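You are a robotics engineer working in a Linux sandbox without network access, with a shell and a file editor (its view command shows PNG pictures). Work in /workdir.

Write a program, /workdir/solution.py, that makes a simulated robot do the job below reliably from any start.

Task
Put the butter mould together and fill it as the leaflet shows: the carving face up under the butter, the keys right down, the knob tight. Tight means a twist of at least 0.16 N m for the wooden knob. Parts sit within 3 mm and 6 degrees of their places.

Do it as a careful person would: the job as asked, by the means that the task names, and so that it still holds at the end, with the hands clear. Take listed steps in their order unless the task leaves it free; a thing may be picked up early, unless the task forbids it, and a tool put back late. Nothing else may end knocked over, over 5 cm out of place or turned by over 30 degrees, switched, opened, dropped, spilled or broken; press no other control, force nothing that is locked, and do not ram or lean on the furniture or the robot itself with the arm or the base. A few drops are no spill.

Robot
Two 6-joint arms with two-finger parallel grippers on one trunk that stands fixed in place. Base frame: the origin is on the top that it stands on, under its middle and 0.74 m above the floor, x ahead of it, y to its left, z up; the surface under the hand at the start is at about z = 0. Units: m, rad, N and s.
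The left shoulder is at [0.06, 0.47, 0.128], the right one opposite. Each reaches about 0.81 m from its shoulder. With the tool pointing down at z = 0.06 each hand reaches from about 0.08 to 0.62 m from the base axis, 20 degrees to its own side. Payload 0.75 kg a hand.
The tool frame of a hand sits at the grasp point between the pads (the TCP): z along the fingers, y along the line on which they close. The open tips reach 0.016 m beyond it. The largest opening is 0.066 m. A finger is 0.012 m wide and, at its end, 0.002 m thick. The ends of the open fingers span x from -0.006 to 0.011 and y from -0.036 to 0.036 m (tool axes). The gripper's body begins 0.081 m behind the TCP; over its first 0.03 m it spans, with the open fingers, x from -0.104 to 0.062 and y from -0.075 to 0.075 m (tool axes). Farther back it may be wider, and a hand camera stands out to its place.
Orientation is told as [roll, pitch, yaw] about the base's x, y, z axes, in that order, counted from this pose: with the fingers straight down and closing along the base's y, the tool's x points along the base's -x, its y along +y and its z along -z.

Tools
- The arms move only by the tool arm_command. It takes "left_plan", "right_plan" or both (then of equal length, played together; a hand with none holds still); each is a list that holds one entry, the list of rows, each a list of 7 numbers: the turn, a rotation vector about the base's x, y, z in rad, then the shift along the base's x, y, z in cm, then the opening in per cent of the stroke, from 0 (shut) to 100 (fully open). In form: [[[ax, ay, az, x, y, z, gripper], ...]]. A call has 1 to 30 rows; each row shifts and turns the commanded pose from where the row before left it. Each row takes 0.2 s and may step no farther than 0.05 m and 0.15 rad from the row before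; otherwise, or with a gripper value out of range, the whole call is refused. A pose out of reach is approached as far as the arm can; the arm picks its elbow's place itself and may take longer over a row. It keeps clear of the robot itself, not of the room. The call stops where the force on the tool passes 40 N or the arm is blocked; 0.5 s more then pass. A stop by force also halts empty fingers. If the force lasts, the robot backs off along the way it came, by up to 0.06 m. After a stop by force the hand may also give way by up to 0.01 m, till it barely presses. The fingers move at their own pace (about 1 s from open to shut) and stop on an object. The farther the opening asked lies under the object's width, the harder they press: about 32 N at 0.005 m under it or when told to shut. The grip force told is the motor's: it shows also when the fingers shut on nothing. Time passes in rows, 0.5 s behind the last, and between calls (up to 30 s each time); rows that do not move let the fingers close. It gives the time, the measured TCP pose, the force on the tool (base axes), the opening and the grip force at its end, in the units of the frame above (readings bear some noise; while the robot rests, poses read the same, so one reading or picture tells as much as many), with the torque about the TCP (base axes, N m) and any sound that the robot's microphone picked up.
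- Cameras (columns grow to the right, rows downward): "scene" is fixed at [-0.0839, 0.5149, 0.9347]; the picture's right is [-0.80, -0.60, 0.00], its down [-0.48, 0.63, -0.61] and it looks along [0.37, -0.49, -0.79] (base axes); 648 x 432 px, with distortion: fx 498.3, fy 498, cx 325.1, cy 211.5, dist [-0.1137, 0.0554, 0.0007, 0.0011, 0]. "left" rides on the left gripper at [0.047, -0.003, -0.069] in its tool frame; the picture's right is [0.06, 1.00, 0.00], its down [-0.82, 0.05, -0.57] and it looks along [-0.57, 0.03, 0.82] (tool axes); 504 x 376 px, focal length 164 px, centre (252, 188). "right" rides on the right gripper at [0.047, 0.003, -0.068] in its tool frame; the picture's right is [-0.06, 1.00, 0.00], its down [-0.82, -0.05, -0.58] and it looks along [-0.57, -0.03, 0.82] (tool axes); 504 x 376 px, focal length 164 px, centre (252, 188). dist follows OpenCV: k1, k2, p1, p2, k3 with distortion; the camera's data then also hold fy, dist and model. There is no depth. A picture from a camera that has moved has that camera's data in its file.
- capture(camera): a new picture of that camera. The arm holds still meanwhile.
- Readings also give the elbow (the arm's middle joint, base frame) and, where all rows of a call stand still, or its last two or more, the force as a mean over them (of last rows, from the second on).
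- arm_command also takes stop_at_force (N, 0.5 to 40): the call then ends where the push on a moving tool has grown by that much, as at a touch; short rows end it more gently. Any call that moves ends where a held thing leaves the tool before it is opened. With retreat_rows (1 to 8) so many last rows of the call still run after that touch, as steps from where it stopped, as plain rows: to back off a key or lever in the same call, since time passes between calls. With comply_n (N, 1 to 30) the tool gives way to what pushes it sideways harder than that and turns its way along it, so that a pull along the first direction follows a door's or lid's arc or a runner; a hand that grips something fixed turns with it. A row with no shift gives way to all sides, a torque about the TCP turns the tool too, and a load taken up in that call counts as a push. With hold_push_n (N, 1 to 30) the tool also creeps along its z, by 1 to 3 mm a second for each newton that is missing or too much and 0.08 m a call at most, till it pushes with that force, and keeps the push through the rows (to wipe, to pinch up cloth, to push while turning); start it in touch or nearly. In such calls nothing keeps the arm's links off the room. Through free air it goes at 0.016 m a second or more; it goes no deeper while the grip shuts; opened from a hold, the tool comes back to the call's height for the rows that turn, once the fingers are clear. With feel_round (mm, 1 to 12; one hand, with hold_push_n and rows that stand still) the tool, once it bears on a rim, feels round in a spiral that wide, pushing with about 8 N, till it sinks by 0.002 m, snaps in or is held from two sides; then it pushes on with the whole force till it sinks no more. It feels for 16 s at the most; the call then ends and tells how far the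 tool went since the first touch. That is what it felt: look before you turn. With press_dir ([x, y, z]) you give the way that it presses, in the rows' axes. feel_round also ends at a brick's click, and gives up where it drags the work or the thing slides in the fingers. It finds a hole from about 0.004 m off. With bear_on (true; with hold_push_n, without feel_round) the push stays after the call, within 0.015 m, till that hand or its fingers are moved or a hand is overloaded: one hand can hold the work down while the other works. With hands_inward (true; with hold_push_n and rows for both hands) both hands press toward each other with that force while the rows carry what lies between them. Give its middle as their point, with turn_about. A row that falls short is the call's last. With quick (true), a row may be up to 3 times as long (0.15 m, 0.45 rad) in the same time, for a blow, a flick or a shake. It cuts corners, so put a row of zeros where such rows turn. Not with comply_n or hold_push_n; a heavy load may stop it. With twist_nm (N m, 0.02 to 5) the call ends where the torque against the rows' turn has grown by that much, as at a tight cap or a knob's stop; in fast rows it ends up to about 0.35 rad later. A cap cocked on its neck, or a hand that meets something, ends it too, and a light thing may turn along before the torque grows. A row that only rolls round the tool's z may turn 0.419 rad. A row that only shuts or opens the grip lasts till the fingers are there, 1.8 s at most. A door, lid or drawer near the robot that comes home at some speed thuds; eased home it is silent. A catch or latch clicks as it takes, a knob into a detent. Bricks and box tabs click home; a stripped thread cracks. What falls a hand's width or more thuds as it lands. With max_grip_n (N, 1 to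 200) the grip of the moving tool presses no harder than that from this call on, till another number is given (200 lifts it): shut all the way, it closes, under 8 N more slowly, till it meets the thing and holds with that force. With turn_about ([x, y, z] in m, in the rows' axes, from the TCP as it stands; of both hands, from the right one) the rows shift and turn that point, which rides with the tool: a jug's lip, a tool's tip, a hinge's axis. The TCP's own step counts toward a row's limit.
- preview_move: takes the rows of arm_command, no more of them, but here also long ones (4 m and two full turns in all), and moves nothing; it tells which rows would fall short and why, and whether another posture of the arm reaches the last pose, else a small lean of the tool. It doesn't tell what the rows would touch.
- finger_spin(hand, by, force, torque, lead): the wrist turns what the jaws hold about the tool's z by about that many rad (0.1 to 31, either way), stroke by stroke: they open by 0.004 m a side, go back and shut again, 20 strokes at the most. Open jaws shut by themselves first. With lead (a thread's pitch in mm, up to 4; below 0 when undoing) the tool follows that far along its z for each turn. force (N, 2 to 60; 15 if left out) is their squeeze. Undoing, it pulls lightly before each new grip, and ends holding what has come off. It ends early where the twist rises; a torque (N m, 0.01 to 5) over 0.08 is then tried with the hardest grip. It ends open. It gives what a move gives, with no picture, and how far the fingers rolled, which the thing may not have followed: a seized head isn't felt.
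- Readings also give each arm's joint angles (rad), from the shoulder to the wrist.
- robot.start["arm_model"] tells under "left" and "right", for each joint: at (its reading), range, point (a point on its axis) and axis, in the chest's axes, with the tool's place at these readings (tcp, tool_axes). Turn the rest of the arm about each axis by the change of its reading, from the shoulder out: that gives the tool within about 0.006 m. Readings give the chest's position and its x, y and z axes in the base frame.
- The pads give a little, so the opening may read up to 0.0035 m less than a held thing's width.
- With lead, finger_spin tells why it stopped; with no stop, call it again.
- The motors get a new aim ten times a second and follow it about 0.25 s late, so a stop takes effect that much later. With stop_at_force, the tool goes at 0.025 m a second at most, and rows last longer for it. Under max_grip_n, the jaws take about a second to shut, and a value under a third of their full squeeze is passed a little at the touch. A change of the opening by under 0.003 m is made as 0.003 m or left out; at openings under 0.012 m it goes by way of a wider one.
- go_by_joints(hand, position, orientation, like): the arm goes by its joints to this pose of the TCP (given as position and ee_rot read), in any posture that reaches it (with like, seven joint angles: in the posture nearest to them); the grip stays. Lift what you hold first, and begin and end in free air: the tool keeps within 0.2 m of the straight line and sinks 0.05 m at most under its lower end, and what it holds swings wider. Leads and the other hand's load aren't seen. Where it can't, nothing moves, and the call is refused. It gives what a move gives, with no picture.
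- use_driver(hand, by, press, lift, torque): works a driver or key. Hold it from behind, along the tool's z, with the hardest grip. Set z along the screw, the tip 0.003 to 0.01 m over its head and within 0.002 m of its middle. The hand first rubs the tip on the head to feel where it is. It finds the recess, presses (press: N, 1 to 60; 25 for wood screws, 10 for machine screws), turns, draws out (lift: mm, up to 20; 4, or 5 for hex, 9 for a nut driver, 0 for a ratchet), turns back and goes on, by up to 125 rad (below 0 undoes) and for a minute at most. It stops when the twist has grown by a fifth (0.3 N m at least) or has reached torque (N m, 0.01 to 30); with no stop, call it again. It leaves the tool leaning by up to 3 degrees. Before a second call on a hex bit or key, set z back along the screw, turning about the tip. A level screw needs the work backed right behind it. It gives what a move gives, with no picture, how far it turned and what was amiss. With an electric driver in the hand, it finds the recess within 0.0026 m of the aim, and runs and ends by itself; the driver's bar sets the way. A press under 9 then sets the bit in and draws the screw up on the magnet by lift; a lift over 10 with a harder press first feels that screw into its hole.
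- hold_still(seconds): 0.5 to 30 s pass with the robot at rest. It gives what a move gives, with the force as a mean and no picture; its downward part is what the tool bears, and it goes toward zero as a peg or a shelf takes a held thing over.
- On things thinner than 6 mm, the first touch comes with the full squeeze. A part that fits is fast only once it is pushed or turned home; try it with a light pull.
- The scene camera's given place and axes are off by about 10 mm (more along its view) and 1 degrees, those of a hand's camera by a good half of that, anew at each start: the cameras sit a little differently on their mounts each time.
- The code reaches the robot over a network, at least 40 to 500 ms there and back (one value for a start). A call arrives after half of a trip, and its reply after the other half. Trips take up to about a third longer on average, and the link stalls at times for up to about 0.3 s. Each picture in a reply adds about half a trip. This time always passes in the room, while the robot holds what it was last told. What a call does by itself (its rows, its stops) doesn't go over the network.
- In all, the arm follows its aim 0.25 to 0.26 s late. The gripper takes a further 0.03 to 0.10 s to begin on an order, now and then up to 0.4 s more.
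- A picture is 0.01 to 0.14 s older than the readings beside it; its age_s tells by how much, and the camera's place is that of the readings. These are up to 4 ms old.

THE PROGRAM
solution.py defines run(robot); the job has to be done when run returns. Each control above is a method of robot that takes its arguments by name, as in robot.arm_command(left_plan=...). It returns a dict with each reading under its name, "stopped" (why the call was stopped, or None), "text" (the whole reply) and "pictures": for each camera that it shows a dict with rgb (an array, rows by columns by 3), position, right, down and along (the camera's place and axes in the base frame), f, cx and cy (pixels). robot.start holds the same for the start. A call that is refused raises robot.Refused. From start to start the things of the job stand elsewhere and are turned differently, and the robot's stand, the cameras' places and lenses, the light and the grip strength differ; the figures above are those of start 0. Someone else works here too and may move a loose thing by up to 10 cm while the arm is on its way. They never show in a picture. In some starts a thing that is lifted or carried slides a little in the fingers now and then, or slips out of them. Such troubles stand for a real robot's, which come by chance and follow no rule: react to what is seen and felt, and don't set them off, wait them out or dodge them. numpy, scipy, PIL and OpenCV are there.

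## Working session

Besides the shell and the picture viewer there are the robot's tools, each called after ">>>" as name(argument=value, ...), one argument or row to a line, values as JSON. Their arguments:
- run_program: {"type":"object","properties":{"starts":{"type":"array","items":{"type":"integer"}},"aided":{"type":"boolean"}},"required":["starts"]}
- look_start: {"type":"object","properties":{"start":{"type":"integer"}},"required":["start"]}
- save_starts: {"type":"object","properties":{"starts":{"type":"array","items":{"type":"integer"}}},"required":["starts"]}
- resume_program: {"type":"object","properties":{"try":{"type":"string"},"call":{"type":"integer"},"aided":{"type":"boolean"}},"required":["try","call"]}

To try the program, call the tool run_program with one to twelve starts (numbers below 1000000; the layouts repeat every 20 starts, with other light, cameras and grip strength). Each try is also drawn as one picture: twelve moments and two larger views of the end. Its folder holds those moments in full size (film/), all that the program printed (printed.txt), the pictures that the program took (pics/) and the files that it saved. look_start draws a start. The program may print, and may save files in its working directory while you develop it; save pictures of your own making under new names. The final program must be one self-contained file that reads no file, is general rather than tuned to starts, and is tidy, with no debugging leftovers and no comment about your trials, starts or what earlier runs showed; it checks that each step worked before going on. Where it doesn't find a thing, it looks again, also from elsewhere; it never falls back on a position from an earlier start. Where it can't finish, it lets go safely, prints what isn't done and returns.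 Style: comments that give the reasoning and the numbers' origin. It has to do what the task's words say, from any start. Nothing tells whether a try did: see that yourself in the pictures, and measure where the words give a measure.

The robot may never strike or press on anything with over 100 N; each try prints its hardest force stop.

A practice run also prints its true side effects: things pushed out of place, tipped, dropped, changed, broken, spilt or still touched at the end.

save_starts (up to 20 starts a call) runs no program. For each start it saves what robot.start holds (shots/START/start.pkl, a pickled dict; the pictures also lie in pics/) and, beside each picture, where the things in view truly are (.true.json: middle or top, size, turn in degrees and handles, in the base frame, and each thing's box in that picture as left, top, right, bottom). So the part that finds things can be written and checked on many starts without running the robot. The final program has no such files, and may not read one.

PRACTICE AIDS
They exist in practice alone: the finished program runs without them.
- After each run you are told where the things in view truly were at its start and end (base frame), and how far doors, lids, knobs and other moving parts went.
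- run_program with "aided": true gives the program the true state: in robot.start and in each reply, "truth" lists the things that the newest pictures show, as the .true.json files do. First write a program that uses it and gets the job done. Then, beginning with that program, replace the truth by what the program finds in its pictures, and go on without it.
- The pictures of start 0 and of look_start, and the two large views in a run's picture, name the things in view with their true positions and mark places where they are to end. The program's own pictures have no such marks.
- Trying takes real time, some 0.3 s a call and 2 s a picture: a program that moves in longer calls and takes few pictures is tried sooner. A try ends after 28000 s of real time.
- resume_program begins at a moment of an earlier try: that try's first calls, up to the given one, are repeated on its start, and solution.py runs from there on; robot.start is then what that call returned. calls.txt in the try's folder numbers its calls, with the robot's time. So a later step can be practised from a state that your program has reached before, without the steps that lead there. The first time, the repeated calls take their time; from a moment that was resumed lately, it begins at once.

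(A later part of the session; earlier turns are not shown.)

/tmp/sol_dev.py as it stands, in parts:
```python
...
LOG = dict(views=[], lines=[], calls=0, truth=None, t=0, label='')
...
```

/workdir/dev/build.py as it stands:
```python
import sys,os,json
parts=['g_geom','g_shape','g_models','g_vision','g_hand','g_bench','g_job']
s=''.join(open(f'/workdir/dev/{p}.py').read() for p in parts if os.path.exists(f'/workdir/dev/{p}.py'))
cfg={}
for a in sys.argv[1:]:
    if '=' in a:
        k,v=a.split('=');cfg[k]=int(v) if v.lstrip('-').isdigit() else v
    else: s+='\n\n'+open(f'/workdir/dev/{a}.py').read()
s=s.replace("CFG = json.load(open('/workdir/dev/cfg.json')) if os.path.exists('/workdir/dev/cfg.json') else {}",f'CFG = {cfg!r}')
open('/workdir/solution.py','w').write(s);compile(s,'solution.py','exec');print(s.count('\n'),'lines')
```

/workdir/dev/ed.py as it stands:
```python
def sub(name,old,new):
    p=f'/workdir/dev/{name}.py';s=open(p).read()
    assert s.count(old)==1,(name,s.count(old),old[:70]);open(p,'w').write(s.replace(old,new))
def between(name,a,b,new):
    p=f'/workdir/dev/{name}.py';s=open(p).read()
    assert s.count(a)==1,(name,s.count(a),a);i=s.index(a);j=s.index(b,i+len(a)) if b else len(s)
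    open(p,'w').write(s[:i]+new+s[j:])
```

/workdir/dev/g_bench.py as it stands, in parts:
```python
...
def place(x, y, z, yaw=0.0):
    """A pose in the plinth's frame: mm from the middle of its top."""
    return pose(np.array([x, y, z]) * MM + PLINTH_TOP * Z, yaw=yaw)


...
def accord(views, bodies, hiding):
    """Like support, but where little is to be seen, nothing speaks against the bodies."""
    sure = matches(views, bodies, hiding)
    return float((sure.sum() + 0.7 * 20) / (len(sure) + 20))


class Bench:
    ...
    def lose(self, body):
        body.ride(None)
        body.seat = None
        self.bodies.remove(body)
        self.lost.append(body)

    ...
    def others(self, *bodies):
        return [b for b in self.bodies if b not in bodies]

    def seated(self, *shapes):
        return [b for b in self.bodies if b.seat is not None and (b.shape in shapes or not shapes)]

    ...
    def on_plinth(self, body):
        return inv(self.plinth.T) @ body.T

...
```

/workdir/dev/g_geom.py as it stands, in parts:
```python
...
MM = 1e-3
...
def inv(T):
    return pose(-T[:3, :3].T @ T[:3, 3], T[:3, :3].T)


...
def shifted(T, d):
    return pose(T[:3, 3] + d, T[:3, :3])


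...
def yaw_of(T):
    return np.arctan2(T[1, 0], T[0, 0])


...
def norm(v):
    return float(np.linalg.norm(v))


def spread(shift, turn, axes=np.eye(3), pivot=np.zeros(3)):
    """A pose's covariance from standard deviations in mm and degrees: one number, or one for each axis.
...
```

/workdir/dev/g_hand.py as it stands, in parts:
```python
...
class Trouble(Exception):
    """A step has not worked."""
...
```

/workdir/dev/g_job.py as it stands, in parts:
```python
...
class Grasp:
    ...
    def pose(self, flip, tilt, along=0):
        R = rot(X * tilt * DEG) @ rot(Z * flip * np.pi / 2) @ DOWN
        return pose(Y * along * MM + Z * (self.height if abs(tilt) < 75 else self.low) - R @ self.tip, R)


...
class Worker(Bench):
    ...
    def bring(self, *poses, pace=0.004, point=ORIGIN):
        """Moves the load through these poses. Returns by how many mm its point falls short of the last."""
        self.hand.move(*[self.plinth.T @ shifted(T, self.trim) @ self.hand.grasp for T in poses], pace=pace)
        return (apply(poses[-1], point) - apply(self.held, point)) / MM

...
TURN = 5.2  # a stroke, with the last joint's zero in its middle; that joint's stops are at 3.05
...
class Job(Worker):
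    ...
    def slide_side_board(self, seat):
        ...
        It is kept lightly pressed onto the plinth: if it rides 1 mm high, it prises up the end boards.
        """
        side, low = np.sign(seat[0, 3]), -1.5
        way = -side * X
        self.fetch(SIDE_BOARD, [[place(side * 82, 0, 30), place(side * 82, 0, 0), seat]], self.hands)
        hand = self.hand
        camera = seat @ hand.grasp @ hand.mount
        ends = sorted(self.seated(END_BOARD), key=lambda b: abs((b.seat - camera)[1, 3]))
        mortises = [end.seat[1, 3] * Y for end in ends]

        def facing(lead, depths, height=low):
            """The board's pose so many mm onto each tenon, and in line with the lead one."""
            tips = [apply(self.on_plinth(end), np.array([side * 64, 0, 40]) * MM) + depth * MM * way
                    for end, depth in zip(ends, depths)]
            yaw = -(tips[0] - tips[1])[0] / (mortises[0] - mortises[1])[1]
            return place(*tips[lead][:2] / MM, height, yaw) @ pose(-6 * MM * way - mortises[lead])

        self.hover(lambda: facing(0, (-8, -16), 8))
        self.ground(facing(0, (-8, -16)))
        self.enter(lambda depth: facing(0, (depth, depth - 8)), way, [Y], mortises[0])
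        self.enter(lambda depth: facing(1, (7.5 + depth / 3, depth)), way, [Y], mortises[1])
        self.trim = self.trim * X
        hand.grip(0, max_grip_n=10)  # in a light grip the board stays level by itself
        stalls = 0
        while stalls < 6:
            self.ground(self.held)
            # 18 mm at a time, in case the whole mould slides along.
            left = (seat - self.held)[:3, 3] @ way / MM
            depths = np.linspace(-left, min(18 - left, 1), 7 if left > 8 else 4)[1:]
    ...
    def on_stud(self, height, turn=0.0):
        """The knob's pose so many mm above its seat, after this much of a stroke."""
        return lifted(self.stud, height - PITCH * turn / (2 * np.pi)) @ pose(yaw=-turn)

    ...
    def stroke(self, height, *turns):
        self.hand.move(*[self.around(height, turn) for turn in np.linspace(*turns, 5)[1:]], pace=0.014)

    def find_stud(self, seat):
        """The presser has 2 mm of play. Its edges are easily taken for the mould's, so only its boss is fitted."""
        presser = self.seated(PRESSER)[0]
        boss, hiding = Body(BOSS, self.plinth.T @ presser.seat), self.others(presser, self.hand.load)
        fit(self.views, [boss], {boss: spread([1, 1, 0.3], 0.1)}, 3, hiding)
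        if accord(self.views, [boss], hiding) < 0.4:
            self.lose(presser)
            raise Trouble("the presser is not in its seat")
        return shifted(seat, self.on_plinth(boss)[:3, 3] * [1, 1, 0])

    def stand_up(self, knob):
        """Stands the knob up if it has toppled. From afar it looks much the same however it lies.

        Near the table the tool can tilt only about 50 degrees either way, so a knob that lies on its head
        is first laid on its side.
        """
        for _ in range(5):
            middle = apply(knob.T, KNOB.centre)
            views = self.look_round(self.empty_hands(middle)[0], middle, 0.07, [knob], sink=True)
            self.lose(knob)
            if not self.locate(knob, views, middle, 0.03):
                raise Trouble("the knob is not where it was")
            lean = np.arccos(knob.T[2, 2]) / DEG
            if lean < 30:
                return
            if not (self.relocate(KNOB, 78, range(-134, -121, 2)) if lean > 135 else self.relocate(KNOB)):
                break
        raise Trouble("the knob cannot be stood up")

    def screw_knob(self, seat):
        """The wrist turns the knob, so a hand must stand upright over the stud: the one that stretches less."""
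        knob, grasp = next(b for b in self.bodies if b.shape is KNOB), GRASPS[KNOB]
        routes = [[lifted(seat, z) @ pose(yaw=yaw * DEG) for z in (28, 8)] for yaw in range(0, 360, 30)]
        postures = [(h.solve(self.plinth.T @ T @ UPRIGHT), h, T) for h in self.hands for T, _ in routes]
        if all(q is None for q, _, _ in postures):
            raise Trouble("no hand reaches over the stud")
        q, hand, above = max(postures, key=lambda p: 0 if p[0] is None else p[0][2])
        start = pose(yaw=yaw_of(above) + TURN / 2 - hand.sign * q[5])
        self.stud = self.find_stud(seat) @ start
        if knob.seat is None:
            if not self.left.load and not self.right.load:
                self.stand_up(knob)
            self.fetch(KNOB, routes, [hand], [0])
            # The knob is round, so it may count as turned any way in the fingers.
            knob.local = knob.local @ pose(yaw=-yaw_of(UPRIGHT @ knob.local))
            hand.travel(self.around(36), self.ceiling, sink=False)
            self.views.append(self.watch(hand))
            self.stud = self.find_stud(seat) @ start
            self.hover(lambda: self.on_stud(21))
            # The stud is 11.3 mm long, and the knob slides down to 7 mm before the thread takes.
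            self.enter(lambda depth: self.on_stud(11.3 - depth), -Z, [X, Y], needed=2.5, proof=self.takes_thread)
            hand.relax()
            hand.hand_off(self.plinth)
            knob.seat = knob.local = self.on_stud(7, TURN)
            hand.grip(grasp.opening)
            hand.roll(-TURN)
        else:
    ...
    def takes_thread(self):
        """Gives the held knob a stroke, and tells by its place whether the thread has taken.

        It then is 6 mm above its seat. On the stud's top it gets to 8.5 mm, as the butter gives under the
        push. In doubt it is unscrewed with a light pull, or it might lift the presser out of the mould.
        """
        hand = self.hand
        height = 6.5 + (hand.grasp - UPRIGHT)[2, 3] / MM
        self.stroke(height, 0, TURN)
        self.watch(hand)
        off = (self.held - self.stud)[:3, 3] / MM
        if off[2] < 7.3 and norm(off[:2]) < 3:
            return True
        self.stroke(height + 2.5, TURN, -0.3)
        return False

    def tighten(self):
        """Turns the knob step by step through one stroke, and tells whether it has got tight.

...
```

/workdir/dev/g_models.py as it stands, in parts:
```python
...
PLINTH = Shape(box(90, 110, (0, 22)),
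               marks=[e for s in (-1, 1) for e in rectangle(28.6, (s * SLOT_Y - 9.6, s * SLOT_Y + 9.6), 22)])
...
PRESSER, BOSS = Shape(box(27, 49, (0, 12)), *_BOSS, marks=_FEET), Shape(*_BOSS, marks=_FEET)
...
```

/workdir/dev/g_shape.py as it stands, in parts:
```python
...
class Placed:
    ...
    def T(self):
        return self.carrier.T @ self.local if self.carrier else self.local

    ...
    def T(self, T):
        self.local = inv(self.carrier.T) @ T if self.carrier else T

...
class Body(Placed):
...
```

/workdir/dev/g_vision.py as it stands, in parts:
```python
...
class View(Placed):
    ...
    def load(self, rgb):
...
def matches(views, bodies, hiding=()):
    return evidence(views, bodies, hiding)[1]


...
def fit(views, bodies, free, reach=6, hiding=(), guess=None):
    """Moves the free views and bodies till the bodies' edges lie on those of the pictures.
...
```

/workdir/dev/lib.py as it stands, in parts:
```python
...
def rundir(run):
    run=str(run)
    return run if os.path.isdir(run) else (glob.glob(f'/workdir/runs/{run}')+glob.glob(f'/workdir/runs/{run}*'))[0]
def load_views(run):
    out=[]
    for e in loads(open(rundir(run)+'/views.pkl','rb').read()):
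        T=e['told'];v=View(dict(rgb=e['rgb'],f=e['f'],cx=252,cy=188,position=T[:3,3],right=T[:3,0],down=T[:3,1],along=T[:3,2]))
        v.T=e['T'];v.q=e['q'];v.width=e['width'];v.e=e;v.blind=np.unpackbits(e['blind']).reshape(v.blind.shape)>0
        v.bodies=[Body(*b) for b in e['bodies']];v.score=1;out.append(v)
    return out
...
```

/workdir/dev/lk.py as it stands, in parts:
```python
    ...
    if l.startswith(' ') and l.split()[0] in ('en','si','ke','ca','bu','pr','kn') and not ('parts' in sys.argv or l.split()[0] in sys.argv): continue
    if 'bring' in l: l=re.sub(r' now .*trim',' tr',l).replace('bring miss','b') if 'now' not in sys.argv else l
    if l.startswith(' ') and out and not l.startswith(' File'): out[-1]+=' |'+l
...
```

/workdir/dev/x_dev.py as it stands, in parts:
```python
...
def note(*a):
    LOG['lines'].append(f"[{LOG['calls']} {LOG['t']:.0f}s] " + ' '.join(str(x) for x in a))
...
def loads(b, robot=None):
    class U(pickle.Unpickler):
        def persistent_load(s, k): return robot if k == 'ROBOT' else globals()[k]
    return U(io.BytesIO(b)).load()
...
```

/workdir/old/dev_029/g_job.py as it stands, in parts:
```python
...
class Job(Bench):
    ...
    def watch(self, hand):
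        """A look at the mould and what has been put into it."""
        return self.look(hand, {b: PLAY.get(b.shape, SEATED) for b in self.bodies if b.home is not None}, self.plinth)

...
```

```bash
cd /workdir; export OMP_NUM_THREADS=1 OPENBLAS_NUM_THREADS=1; cat > dev/bt2.py <<'E'
exec(open('/workdir/dev/lib.py').read())
for run in sys.argv[1:]:
    V=loads(open(rundir(run)+'/views.pkl','rb').read());pl=None;print(run)
    for i,e in enumerate(V):
        t={x['name']:x for x in e['truth'] or []};pl=t.get('mould plinth',pl)
        if e['label'].startswith('knob') and 'butter block' in t:
            f=lambda n:' '.join(f'{x:+.0f}' for x in (np.array(t[n]['centre'])-pl['centre'])*1000) if n in t else '-'
            if 'wooden knob' in t and norm(np.array(t['wooden knob']['centre'][:2])-pl['centre'][:2])<0.02: print(' ',e['call'],'bu',f('butter block'),'| pr',f('presser plate'),'| kn',f('wooden knob'))
E
python3 dev/bt2.py 057_start167 | head -24; python3 dev/lk.py 057_start167 12 now | grep -E "bring" | sed 's/bring miss/b/' | cut -c1-110 | sed -n 2,22p; cat dev/th2.py | head -30
```

```text
057_start167
  514 bu +0 +0 +42 | pr +1 -1 +83 | kn +0 -1 +145
  516 bu +0 +0 +42 | pr +1 -1 +83 | kn +0 -1 +151
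  518 bu +0 +0 +42 | pr +1 -1 +83 | kn +1 +0 +132
  526 bu +0 +0 +41 | pr +1 -1 +80 | kn +2 +1 +119
  529 bu +1 +1 +41 | pr +2 +2 +80 | kn -2 +2 +119
  540 bu +1 +1 +40 | pr +1 +0 +80 | kn +3 +2 +118
  543 bu +1 +2 +41 | pr -1 +3 +82 | kn +0 -1 +120
  554 bu +1 +2 +41 | pr -1 +1 +81 | kn +1 +2 +119
  557 bu +3 +3 +41 | pr +2 +3 +81 | kn -1 +1 +119
  568 bu +3 +2 +42 | pr +3 +1 +83 | kn +3 +1 +117
  571 bu +2 +2 +42 | pr +0 +0 +84 | kn +0 +0 +117
  582 bu +2 +2 +41 | pr +0 +0 +80 | kn +2 +2 +119
  585 bu +3 +3 +41 | pr +0 +2 +82 | kn +0 -1 +120
  596 bu +3 +3 +41 | pr +1 +1 +80 | kn +3 +2 +119
  599 bu +3 +2 +42 | pr +0 +1 +83 | kn +1 +0 +120
  610 bu +3 +2 +42 | pr +1 +0 +83 | kn +0 +0 +117
  613 bu +3 +2 +42 | pr +1 +1 +83 | kn +1 +1 +116
  618 bu +3 +2 +42 | pr +1 +1 +83 | kn +1 +1 +116
  628 bu +3 +2 +42 | pr +0 +2 +83 | kn +0 +2 +115
  642 bu +3 +2 +42 | pr +0 +1 +83 | kn +0 +1 +114
  652 bu +3 +3 +42 | pr +0 +2 +83 | kn +0 +2 +113
  666 bu +3 +3 +42 | pr +0 +2 +83 | kn +0 +2 +112
  680 bu +3 +3 +42 | pr +0 +1 +83 | kn +0 +1 +111
519 b [0.5 0 -1.2] now [0.2 -0.1 101.5] [0.1 0 -68.1] trim [0 0 0]
520 b [1.8 0.5 0.9] now [-1.1 -0.7 96.9] [-0.2 0.2 -68.1] trim [0 0 0]
521 b [-0.2 0.6 -0.7] now [0.9 -0.8 96] [0 -0.2 -68.1] trim [1.1 0.3 0]
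522 b [-0.8 -1.8 -0.9] now [1.6 1.6 93.7] [0.3 -0.1 -68.1] trim [1 0.7 0]
523 b [-0.1 -1.1 -0.6] now [0.8 1 91.7] [0.2 0.1 -68.1] trim [1 0.7 0]
524 b [-0.5 -1.4 -2] now [1.2 1.3 91.3] [0.3 0 -68.1] trim [1 0.7 0]
525 b [-0.7 -1.5 -2.9] now [1.4 1.3 90.5] [0.5 0 -68.1] trim [1 0.7 0]
533 b [0.2 0.3 0.1] now [0.5 -0.4 100.2] [-0.1 -0.1 -68.2] trim [1 0.7 0]
534 b [-0.8 -1.4 -1.8] now [1.5 1.3 99.6] [0.3 -0.1 -68.3] trim [1 0.7 0]
535 b [0.2 -0.1 -0.7] now [0.5 0 96] [0 0 -68.2] trim [0.5 -0.2 0]
536 b [0.3 -0.2 -0.4] now [0.4 0.1 93.2] [0.1 -0.1 -68.2] trim [0.6 -0.2 0]
537 b [0.1 -0.3 -1.1] now [0.6 0.2 92.1] [0.2 0 -68.2] trim [0.6 -0.2 0]
538 b [-0.2 -0.6 -2.3] now [0.9 0.5 91.6] [0.3 -0.1 -68.2] trim [0.6 -0.2 0]
539 b [-0.9 -1.2 -3.2] now [1.6 1 90.7] [0.5 -0.1 -68.2] trim [0.6 -0.2 0]
547 b [0.9 0.1 -2.1] now [-1.1 -0.2 102.4] [-0.2 0 -68] trim [0.6 -0.2 0]
548 b [0.3 -0.3 -1] now [-0.5 0.2 98.8] [0 0 -68.1] trim [0.6 -0.2 0]
549 b [0.8 0.8 1.5] now [-1 -1 93.8] [-0.1 0 -68] trim [0.8 -0.4 0]
550 b [-0.2 0.2 -0.8] now [0 -0.3 93.6] [0.1 0 -68.1] trim [1.2 0.1 0]
551 b [-1.1 -0.9 -0.9] now [0.9 0.8 92] [0.5 0 -68.2] trim [1.2 0.1 0]
552 b [-1.1 -1 -2.1] now [0.9 0.9 91.5] [0.5 0 -68.2] trim [1.2 0.1 0]
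553 b [-1 -0.6 -3] now [0.8 0.5 90.5] [0.4 0 -68.2] trim [1.2 0.1 0]
exec(open('/workdir/dev/lib.py').read())
import re
for d in sorted(glob.glob('/workdir/runs/04[4-9]_*')+glob.glob('/workdir/runs/05*')):
    if not os.path.exists(d+'/views.pkl'): continue
    E=loads(open(d+'/views.pkl','rb').read());out=[]
    for e in E:
        if e['load'] is not None and e['bodies'][e['load']][0] is KNOB and e['truth']:
            pl=[T for s,T,n in e['bodies'] if s is PLINTH][0];p=(inv(pl)@e['bodies'][e['load']][1])[:3,3]/MM-[0,0,104]
            t={x['name']:x['centre'] for x in e['truth']}
            if p[2]<14 and abs(p[0])<10 and 'wooden knob' in t and 'presser plate' in t:
                k,q=t['wooden knob'],t['presser plate'];out.append(f"{p[2]:.1f}/{k[2]*1000-120.5:.1f}/{(k[2]-q[2])*1000-27:.0f}")
    if len(out)>2: print(d.split('/')[-1][:3]+d.split('start')[-1].rjust(4),' '.join(out[:12]))
```

```bash
cd /workdir; export OMP_NUM_THREADS=1 OPENBLAS_NUM_THREADS=1; python3 dev/th2.py | cut -c1-170 | grep -E "^0(4[49]|5[247])" | awk '{print $1,$2,$3,$4,$5,$6,$7,$8,$9,$10}'; grep -n "def takes_thread" -A22 old/dev_052/g_job.py
```

```text
044 57 9.5/9.5/12 7.7/7.5/7 8.6/9.5/6 7.4/7.5/7 6.0/6.5/6   
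044 83 10.9/10.5/12 8.0/7.5/7 7.0/6.5/6     
044 91 9.8/8.5/11 8.0/7.5/7 5.3/6.5/6     
049 110 11.1/10.5/11 9.9/9.5/11 10.1/9.5/11 10.5/10.5/12 7.4/7.5/8 5.3/6.5/6  
049 112 1.0/12.5/12 5.6/17.5/17 4.6/15.5/15 3.3/14.5/14 4.7/15.5/15 1.6/13.5/13 5.9/17.5/17 4.0/15.5/15
049 113 11.3/11.5/12 7.4/7.5/7 5.3/6.5/6     
049 115 8.9/8.5/11 9.3/9.5/12 7.5/7.5/7 6.1/6.5/6    
052 116 8.8/9.5/12 7.4/7.5/7 5.9/6.5/6     
052 117 8.9/8.5/11 7.4/7.5/7 5.0/6.5/6     
052 120 8.9/9.5/12 8.8/9.5/12 7.1/6.5/6     
052 123 9.9/9.5/11 7.3/7.5/8 4.8/6.5/6     
054 124 8.6/8.5/11 7.2/7.5/7 5.5/6.5/6     
054 137 9.0/9.5/12 8.8/9.5/12 7.2/7.5/8 5.6/6.5/6    
057 167 8.4/9.5/12 9.0/9.5/12 8.2/8.5/11 9.8/10.5/11 8.8/9.5/11 9.2/9.5/11 6.8/7.5/7 7.5/7.5/6
057 171 8.4/9.5/12 8.1/9.5/11 7.8/8.5/11 5.3/6.5/6    
637:    def takes_thread(self):
638-        """Gives the held knob a stroke, and tells by its place whether the thread has taken.
639-
640-        It then is 6 mm above its seat. On the stud's top it gets to 8 mm, as the butter gives under the push.
641-        """
642-        hand = self.hand
643-        if norm((self.held - self.stud)[:2, 3]) > 3 * MM:
644-            return False
645-        height = 6.5 + (hand.grasp - UPRIGHT)[2, 3] / MM
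646-        self.stroke(height, 0, TURN)
647-        self.watch(hand)
648-        off = (self.held - self.stud)[:3, 3] / MM
649-        if off[2] < 7.3 and norm(off[:2]) < 2.8:
650-            return True
651-        self.stroke(height + 1, TURN, -0.3)
652-        return False
653-
654-    def tighten(self):
655-        """Turns the knob step by step through one stroke, and tells whether it has got tight.
656-
657-        On its seat the knob takes 0.7 N m more for each rad. The reading includes 0.04 N m of friction
658-        in the wrist and has as much noise, so three readings must show 0.26 N m on average.
659-        """
```

```bash
cd /workdir; export OMP_NUM_THREADS=1 OPENBLAS_NUM_THREADS=1; cat > dev/sv.py <<'E'
exec(open('/workdir/dev/lib.py').read())
R=[]
for d in sorted(glob.glob('/workdir/runs/05[457]_*')):
    C=pickle.load(open(d+'/checks.pkl','rb'));V=load_views(d)
    ks=[v for v in V if v.e['label']=='knob' and v.e['load'] is not None and norm(v.bodies[v.e['load']].T[:2,3]-[b for b in v.bodies if b.shape is PLINTH][0].T[:2,3])<0.02]
    if not ks: continue
    i=max(k for k in C if C[k][0]<=ks[0].e['call']);job=loads(C[i][1]);seat=place(0,0,82)
    multi=job.find_stud(seat)[:2,3]/MM;out=[]
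    for v in ks[:3]:
        pl=[b for b in v.bodies if b.shape is PLINTH][0];boss=Body(BOSS,pl.T@place(0,0,50));hid=[b for j,b in enumerate(v.bodies) if b.shape is not PRESSER and j!=v.e['load']]
        fit([v],[boss],{boss:spread([1,1,0.3],0.1)},3,hid);p=(inv(pl.T)@boss.T)[:2,3]/MM
        out.append([*(p-multi),accord([v],[boss],hid),len(matches([v],[boss],hid)),((inv(pl.T)@v.bodies[v.e['load']].T)[2,3]/MM-104)])
    R.append(out);print(d[-3:],multi.round(1),np.array(out[0]).round(1),np.array(out[2]).round(1))
R=np.array(R);print(R.mean(0),R.std(0))
E
python3 dev/sv.py
```

```text
124 [0.9 1.2] [ 0.   0.   0.8 48.  34.8] [-0.1  0.1  0.7 40.  20.3]
129 [-2.  -1.3] [ 0.1  0.2  0.7 43.  35.9] [ 0.9 -0.4  0.7 39.  22.8]
134 [0.3 0.7] [-0.   0.1  0.7 65.  36.1] [ 0.2  0.6  0.7 54.  18. ]
135 [0.9 0.5] [-0.2 -0.9  0.7 64.  36.4] [-0.4 -0.8  0.7 47.  16.7]
136 [0.3 0.6] [-0.1  0.5  0.8 44.  35.7] [-0.2  0.5  0.7 39.  22.8]
137 [-1.5 -1.1] [ 0.4 -0.6  0.7 61.  35.8] [ 0.1 -0.1  0.6 45.  17.7]
138 [-0.1  0.5] [ 0.2 -0.   0.8 59.  34.4] [ 0.2 -0.1  0.7 49.  19.7]
139 [0.4 0.5] [ 0.1 -0.4  0.7 65.  35.8] [ 0.4 -0.1  0.7 48.  23.4]
140 [ 1.1 -0.9] [ 0.  -0.1  0.7 56.  38.1] [-0.1  0.6  0.6 41.  20.3]
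141 [-0.5  0.5] [-0.  -0.2  0.7 60.  35.1] [ 0.4 -0.9  0.7 45.  16. ]
149 [ 0.4 -0.3] [-0.   0.3  0.6 56.  35. ] [ 0.2 -0.3  0.7 45.  19.5]
150 [ 0.5 -0.8] [ 0.4 -0.1  0.8 51.  36.3] [ 0.1 -0.1  0.8 35.  18.1]
151 [ 0.3 -0.9] [ 0.1 -0.1  0.7 58.  37.4] [ 0.1  0.2  0.7 44.  19.3]
154 [-0.3 -1.1] [ 0.1 -0.7  0.7 69.  36.7] [ 0.2 -1.1  0.7 53.  22.1]
159 [0.2 0.1] [-0.2  0.5  0.8 68.  36.5] [-0.2  0.4  0.8 47.  20.3]
161 [ 0.2 -0.8] [ 0.1  0.1  0.7 51.  37.8] [-0.1  0.2  0.7 40.  17.5]
165 [0.3 0.9] [ 0.2  0.1  0.8 52.  35. ] [-0.2  0.6  0.7 43.  17.9]
166 [-0.3  0.4] [ 0.6  0.1  0.8 58.  37.3] [ 0.4  0.   0.8 45.  15.9]
167 [ 0.6 -0.1] [ 0.3 -0.1  0.7 45.  35.2] [ 0.3  0.2  0.6 36.  22. ]
168 [-0.   0.1] [ 0.4 -0.4  0.7 48.  36.9] [ 0.8 -0.5  0.7 36.  18.5]
169 [0.1 0.3] [-0.  -0.6  0.7 50.  29.8] [ 0.1 -0.8  0.7 45.  23.5]
170 [1.1 1.1] [ 0.3  0.9  0.8 46.  37.2] [-0.4  0.8  0.7 27.  17. ]
171 [0.8 1.3] [ 0.2  0.3  0.8 58.  37.7] [ 0.  -0.2  0.7 47.  21.9]
172 [-0.1 -0.9] [ 0.   0.1  0.7 55.  36.1] [ 0.4 -0.2  0.6 39.  18.9]
[[ 0.13 -0.04  0.73 55.42 35.96]
 [ 0.09 -0.07  0.72 56.   40.43]
 [ 0.13 -0.06  0.69 42.88 19.59]] [[0.2  0.4  0.04 7.52 1.62]
 [0.26 0.41 0.04 6.83 2.21]
 [0.32 0.51 0.04 5.91 2.32]]
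```

```bash
cd /workdir; export OMP_NUM_THREADS=1 OPENBLAS_NUM_THREADS=1; python3 - <<'E'
exec(open('/workdir/dev/ed.py').read())
sub('g_job',"""        mortises = [end.seat[1, 3] * Y for end in ends]
""","""        mortises = [end.seat[1, 3] * Y for end in ends]
        # Held back by friction, the arm gives way round its shoulder, 0.7 mm farther than it reads.
        drift = side * hand.sign * Y
""")
sub('g_job',"""            return place(*tips[lead][:2] / MM, height, yaw) @""","""            return place(*(tips[lead] / MM - 0.7 * drift)[:2], height, yaw) @""")
sub('g_job',"way, [Y], mortises[0])","way, [drift], mortises[0])")
sub('g_job',"way, [Y], mortises[1])","way, [drift], mortises[1])")
between('g_job',"    def find_stud(self, seat):","    def stand_up(self, knob):",'''    def find_stud(self, views):
        """The presser has 2 mm of play. Its edges are easily taken for the mould's, so only its boss is fitted."""
        presser = self.seated(PRESSER)[0]
        boss, hiding = Body(BOSS, self.plinth.T @ presser.seat), self.others(presser, self.hand.load)
        fit(views, [boss], {boss: spread([1, 1, 0.3], 0.1)}, 3, hiding)
        if accord(views, [boss], hiding) < 0.4:
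            self.lose(presser)
            raise Trouble("the presser is not in its seat")
        self.stud = shifted(self.stud, (self.on_plinth(boss) - self.stud)[:3, 3] * [1, 1, 0])

''')
sub('g_job',"""        start = pose(yaw=yaw_of(above) + TURN / 2 - hand.sign * q[5])
        self.stud = self.find_stud(seat) @ start
""","""        self.stud = seat @ pose(yaw=yaw_of(above) + TURN / 2 - hand.sign * q[5])
        self.find_stud(self.views)
""")
sub('g_job',"""            self.views.append(self.watch(hand))
            self.stud = self.find_stud(seat) @ start
""","""            self.find_stud([*self.views, self.watch(hand)])
""")
sub('g_job',"""        self.stroke(height + 2.5, TURN, -0.3)
        return False
""","""        self.stroke(height + 2.5, TURN, -0.3)
        self.bring(self.on_stud(16, -0.3))
        self.find_stud([self.watch(hand)])  # the strokes may have dragged the presser aside
        return False
""")
E
diff old/dev_056/g_job.py dev/g_job.py | grep -c '^[<>]'; grep -n "def stand_up\|def find_stud" dev/g_job.py
cat > dev/x_miss.py <<'E'
# ---- experiment: the first peck of the knob is aimed beside the stud
_fs = Job.find_stud
def _fs2(self, views):
    _fs(self, views)
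    t = {t['name']: np.array(t['centre']) for t in LOG['truth'] or []}
    note('STUD', self.stud[:2, 3] / MM, 'is', ((t.get('presser plate', np.nan) - t.get('mould plinth', np.zeros(3))) / MM)[:2])
    if self.hand.load and not LOG.get('missed'):
        LOG['missed'] = True; a = self.hand.q[0] * 1e4
        self.stud = shifted(self.stud, 2 * MM * np.array([np.cos(a), np.sin(a), 0]))
Job.find_stud = _fs2
E
python3 dev/build.py x_dev x_miss troubles=9
```

```text
25
564:    def find_stud(self, views):
574:    def stand_up(self, knob):
2210 lines
```

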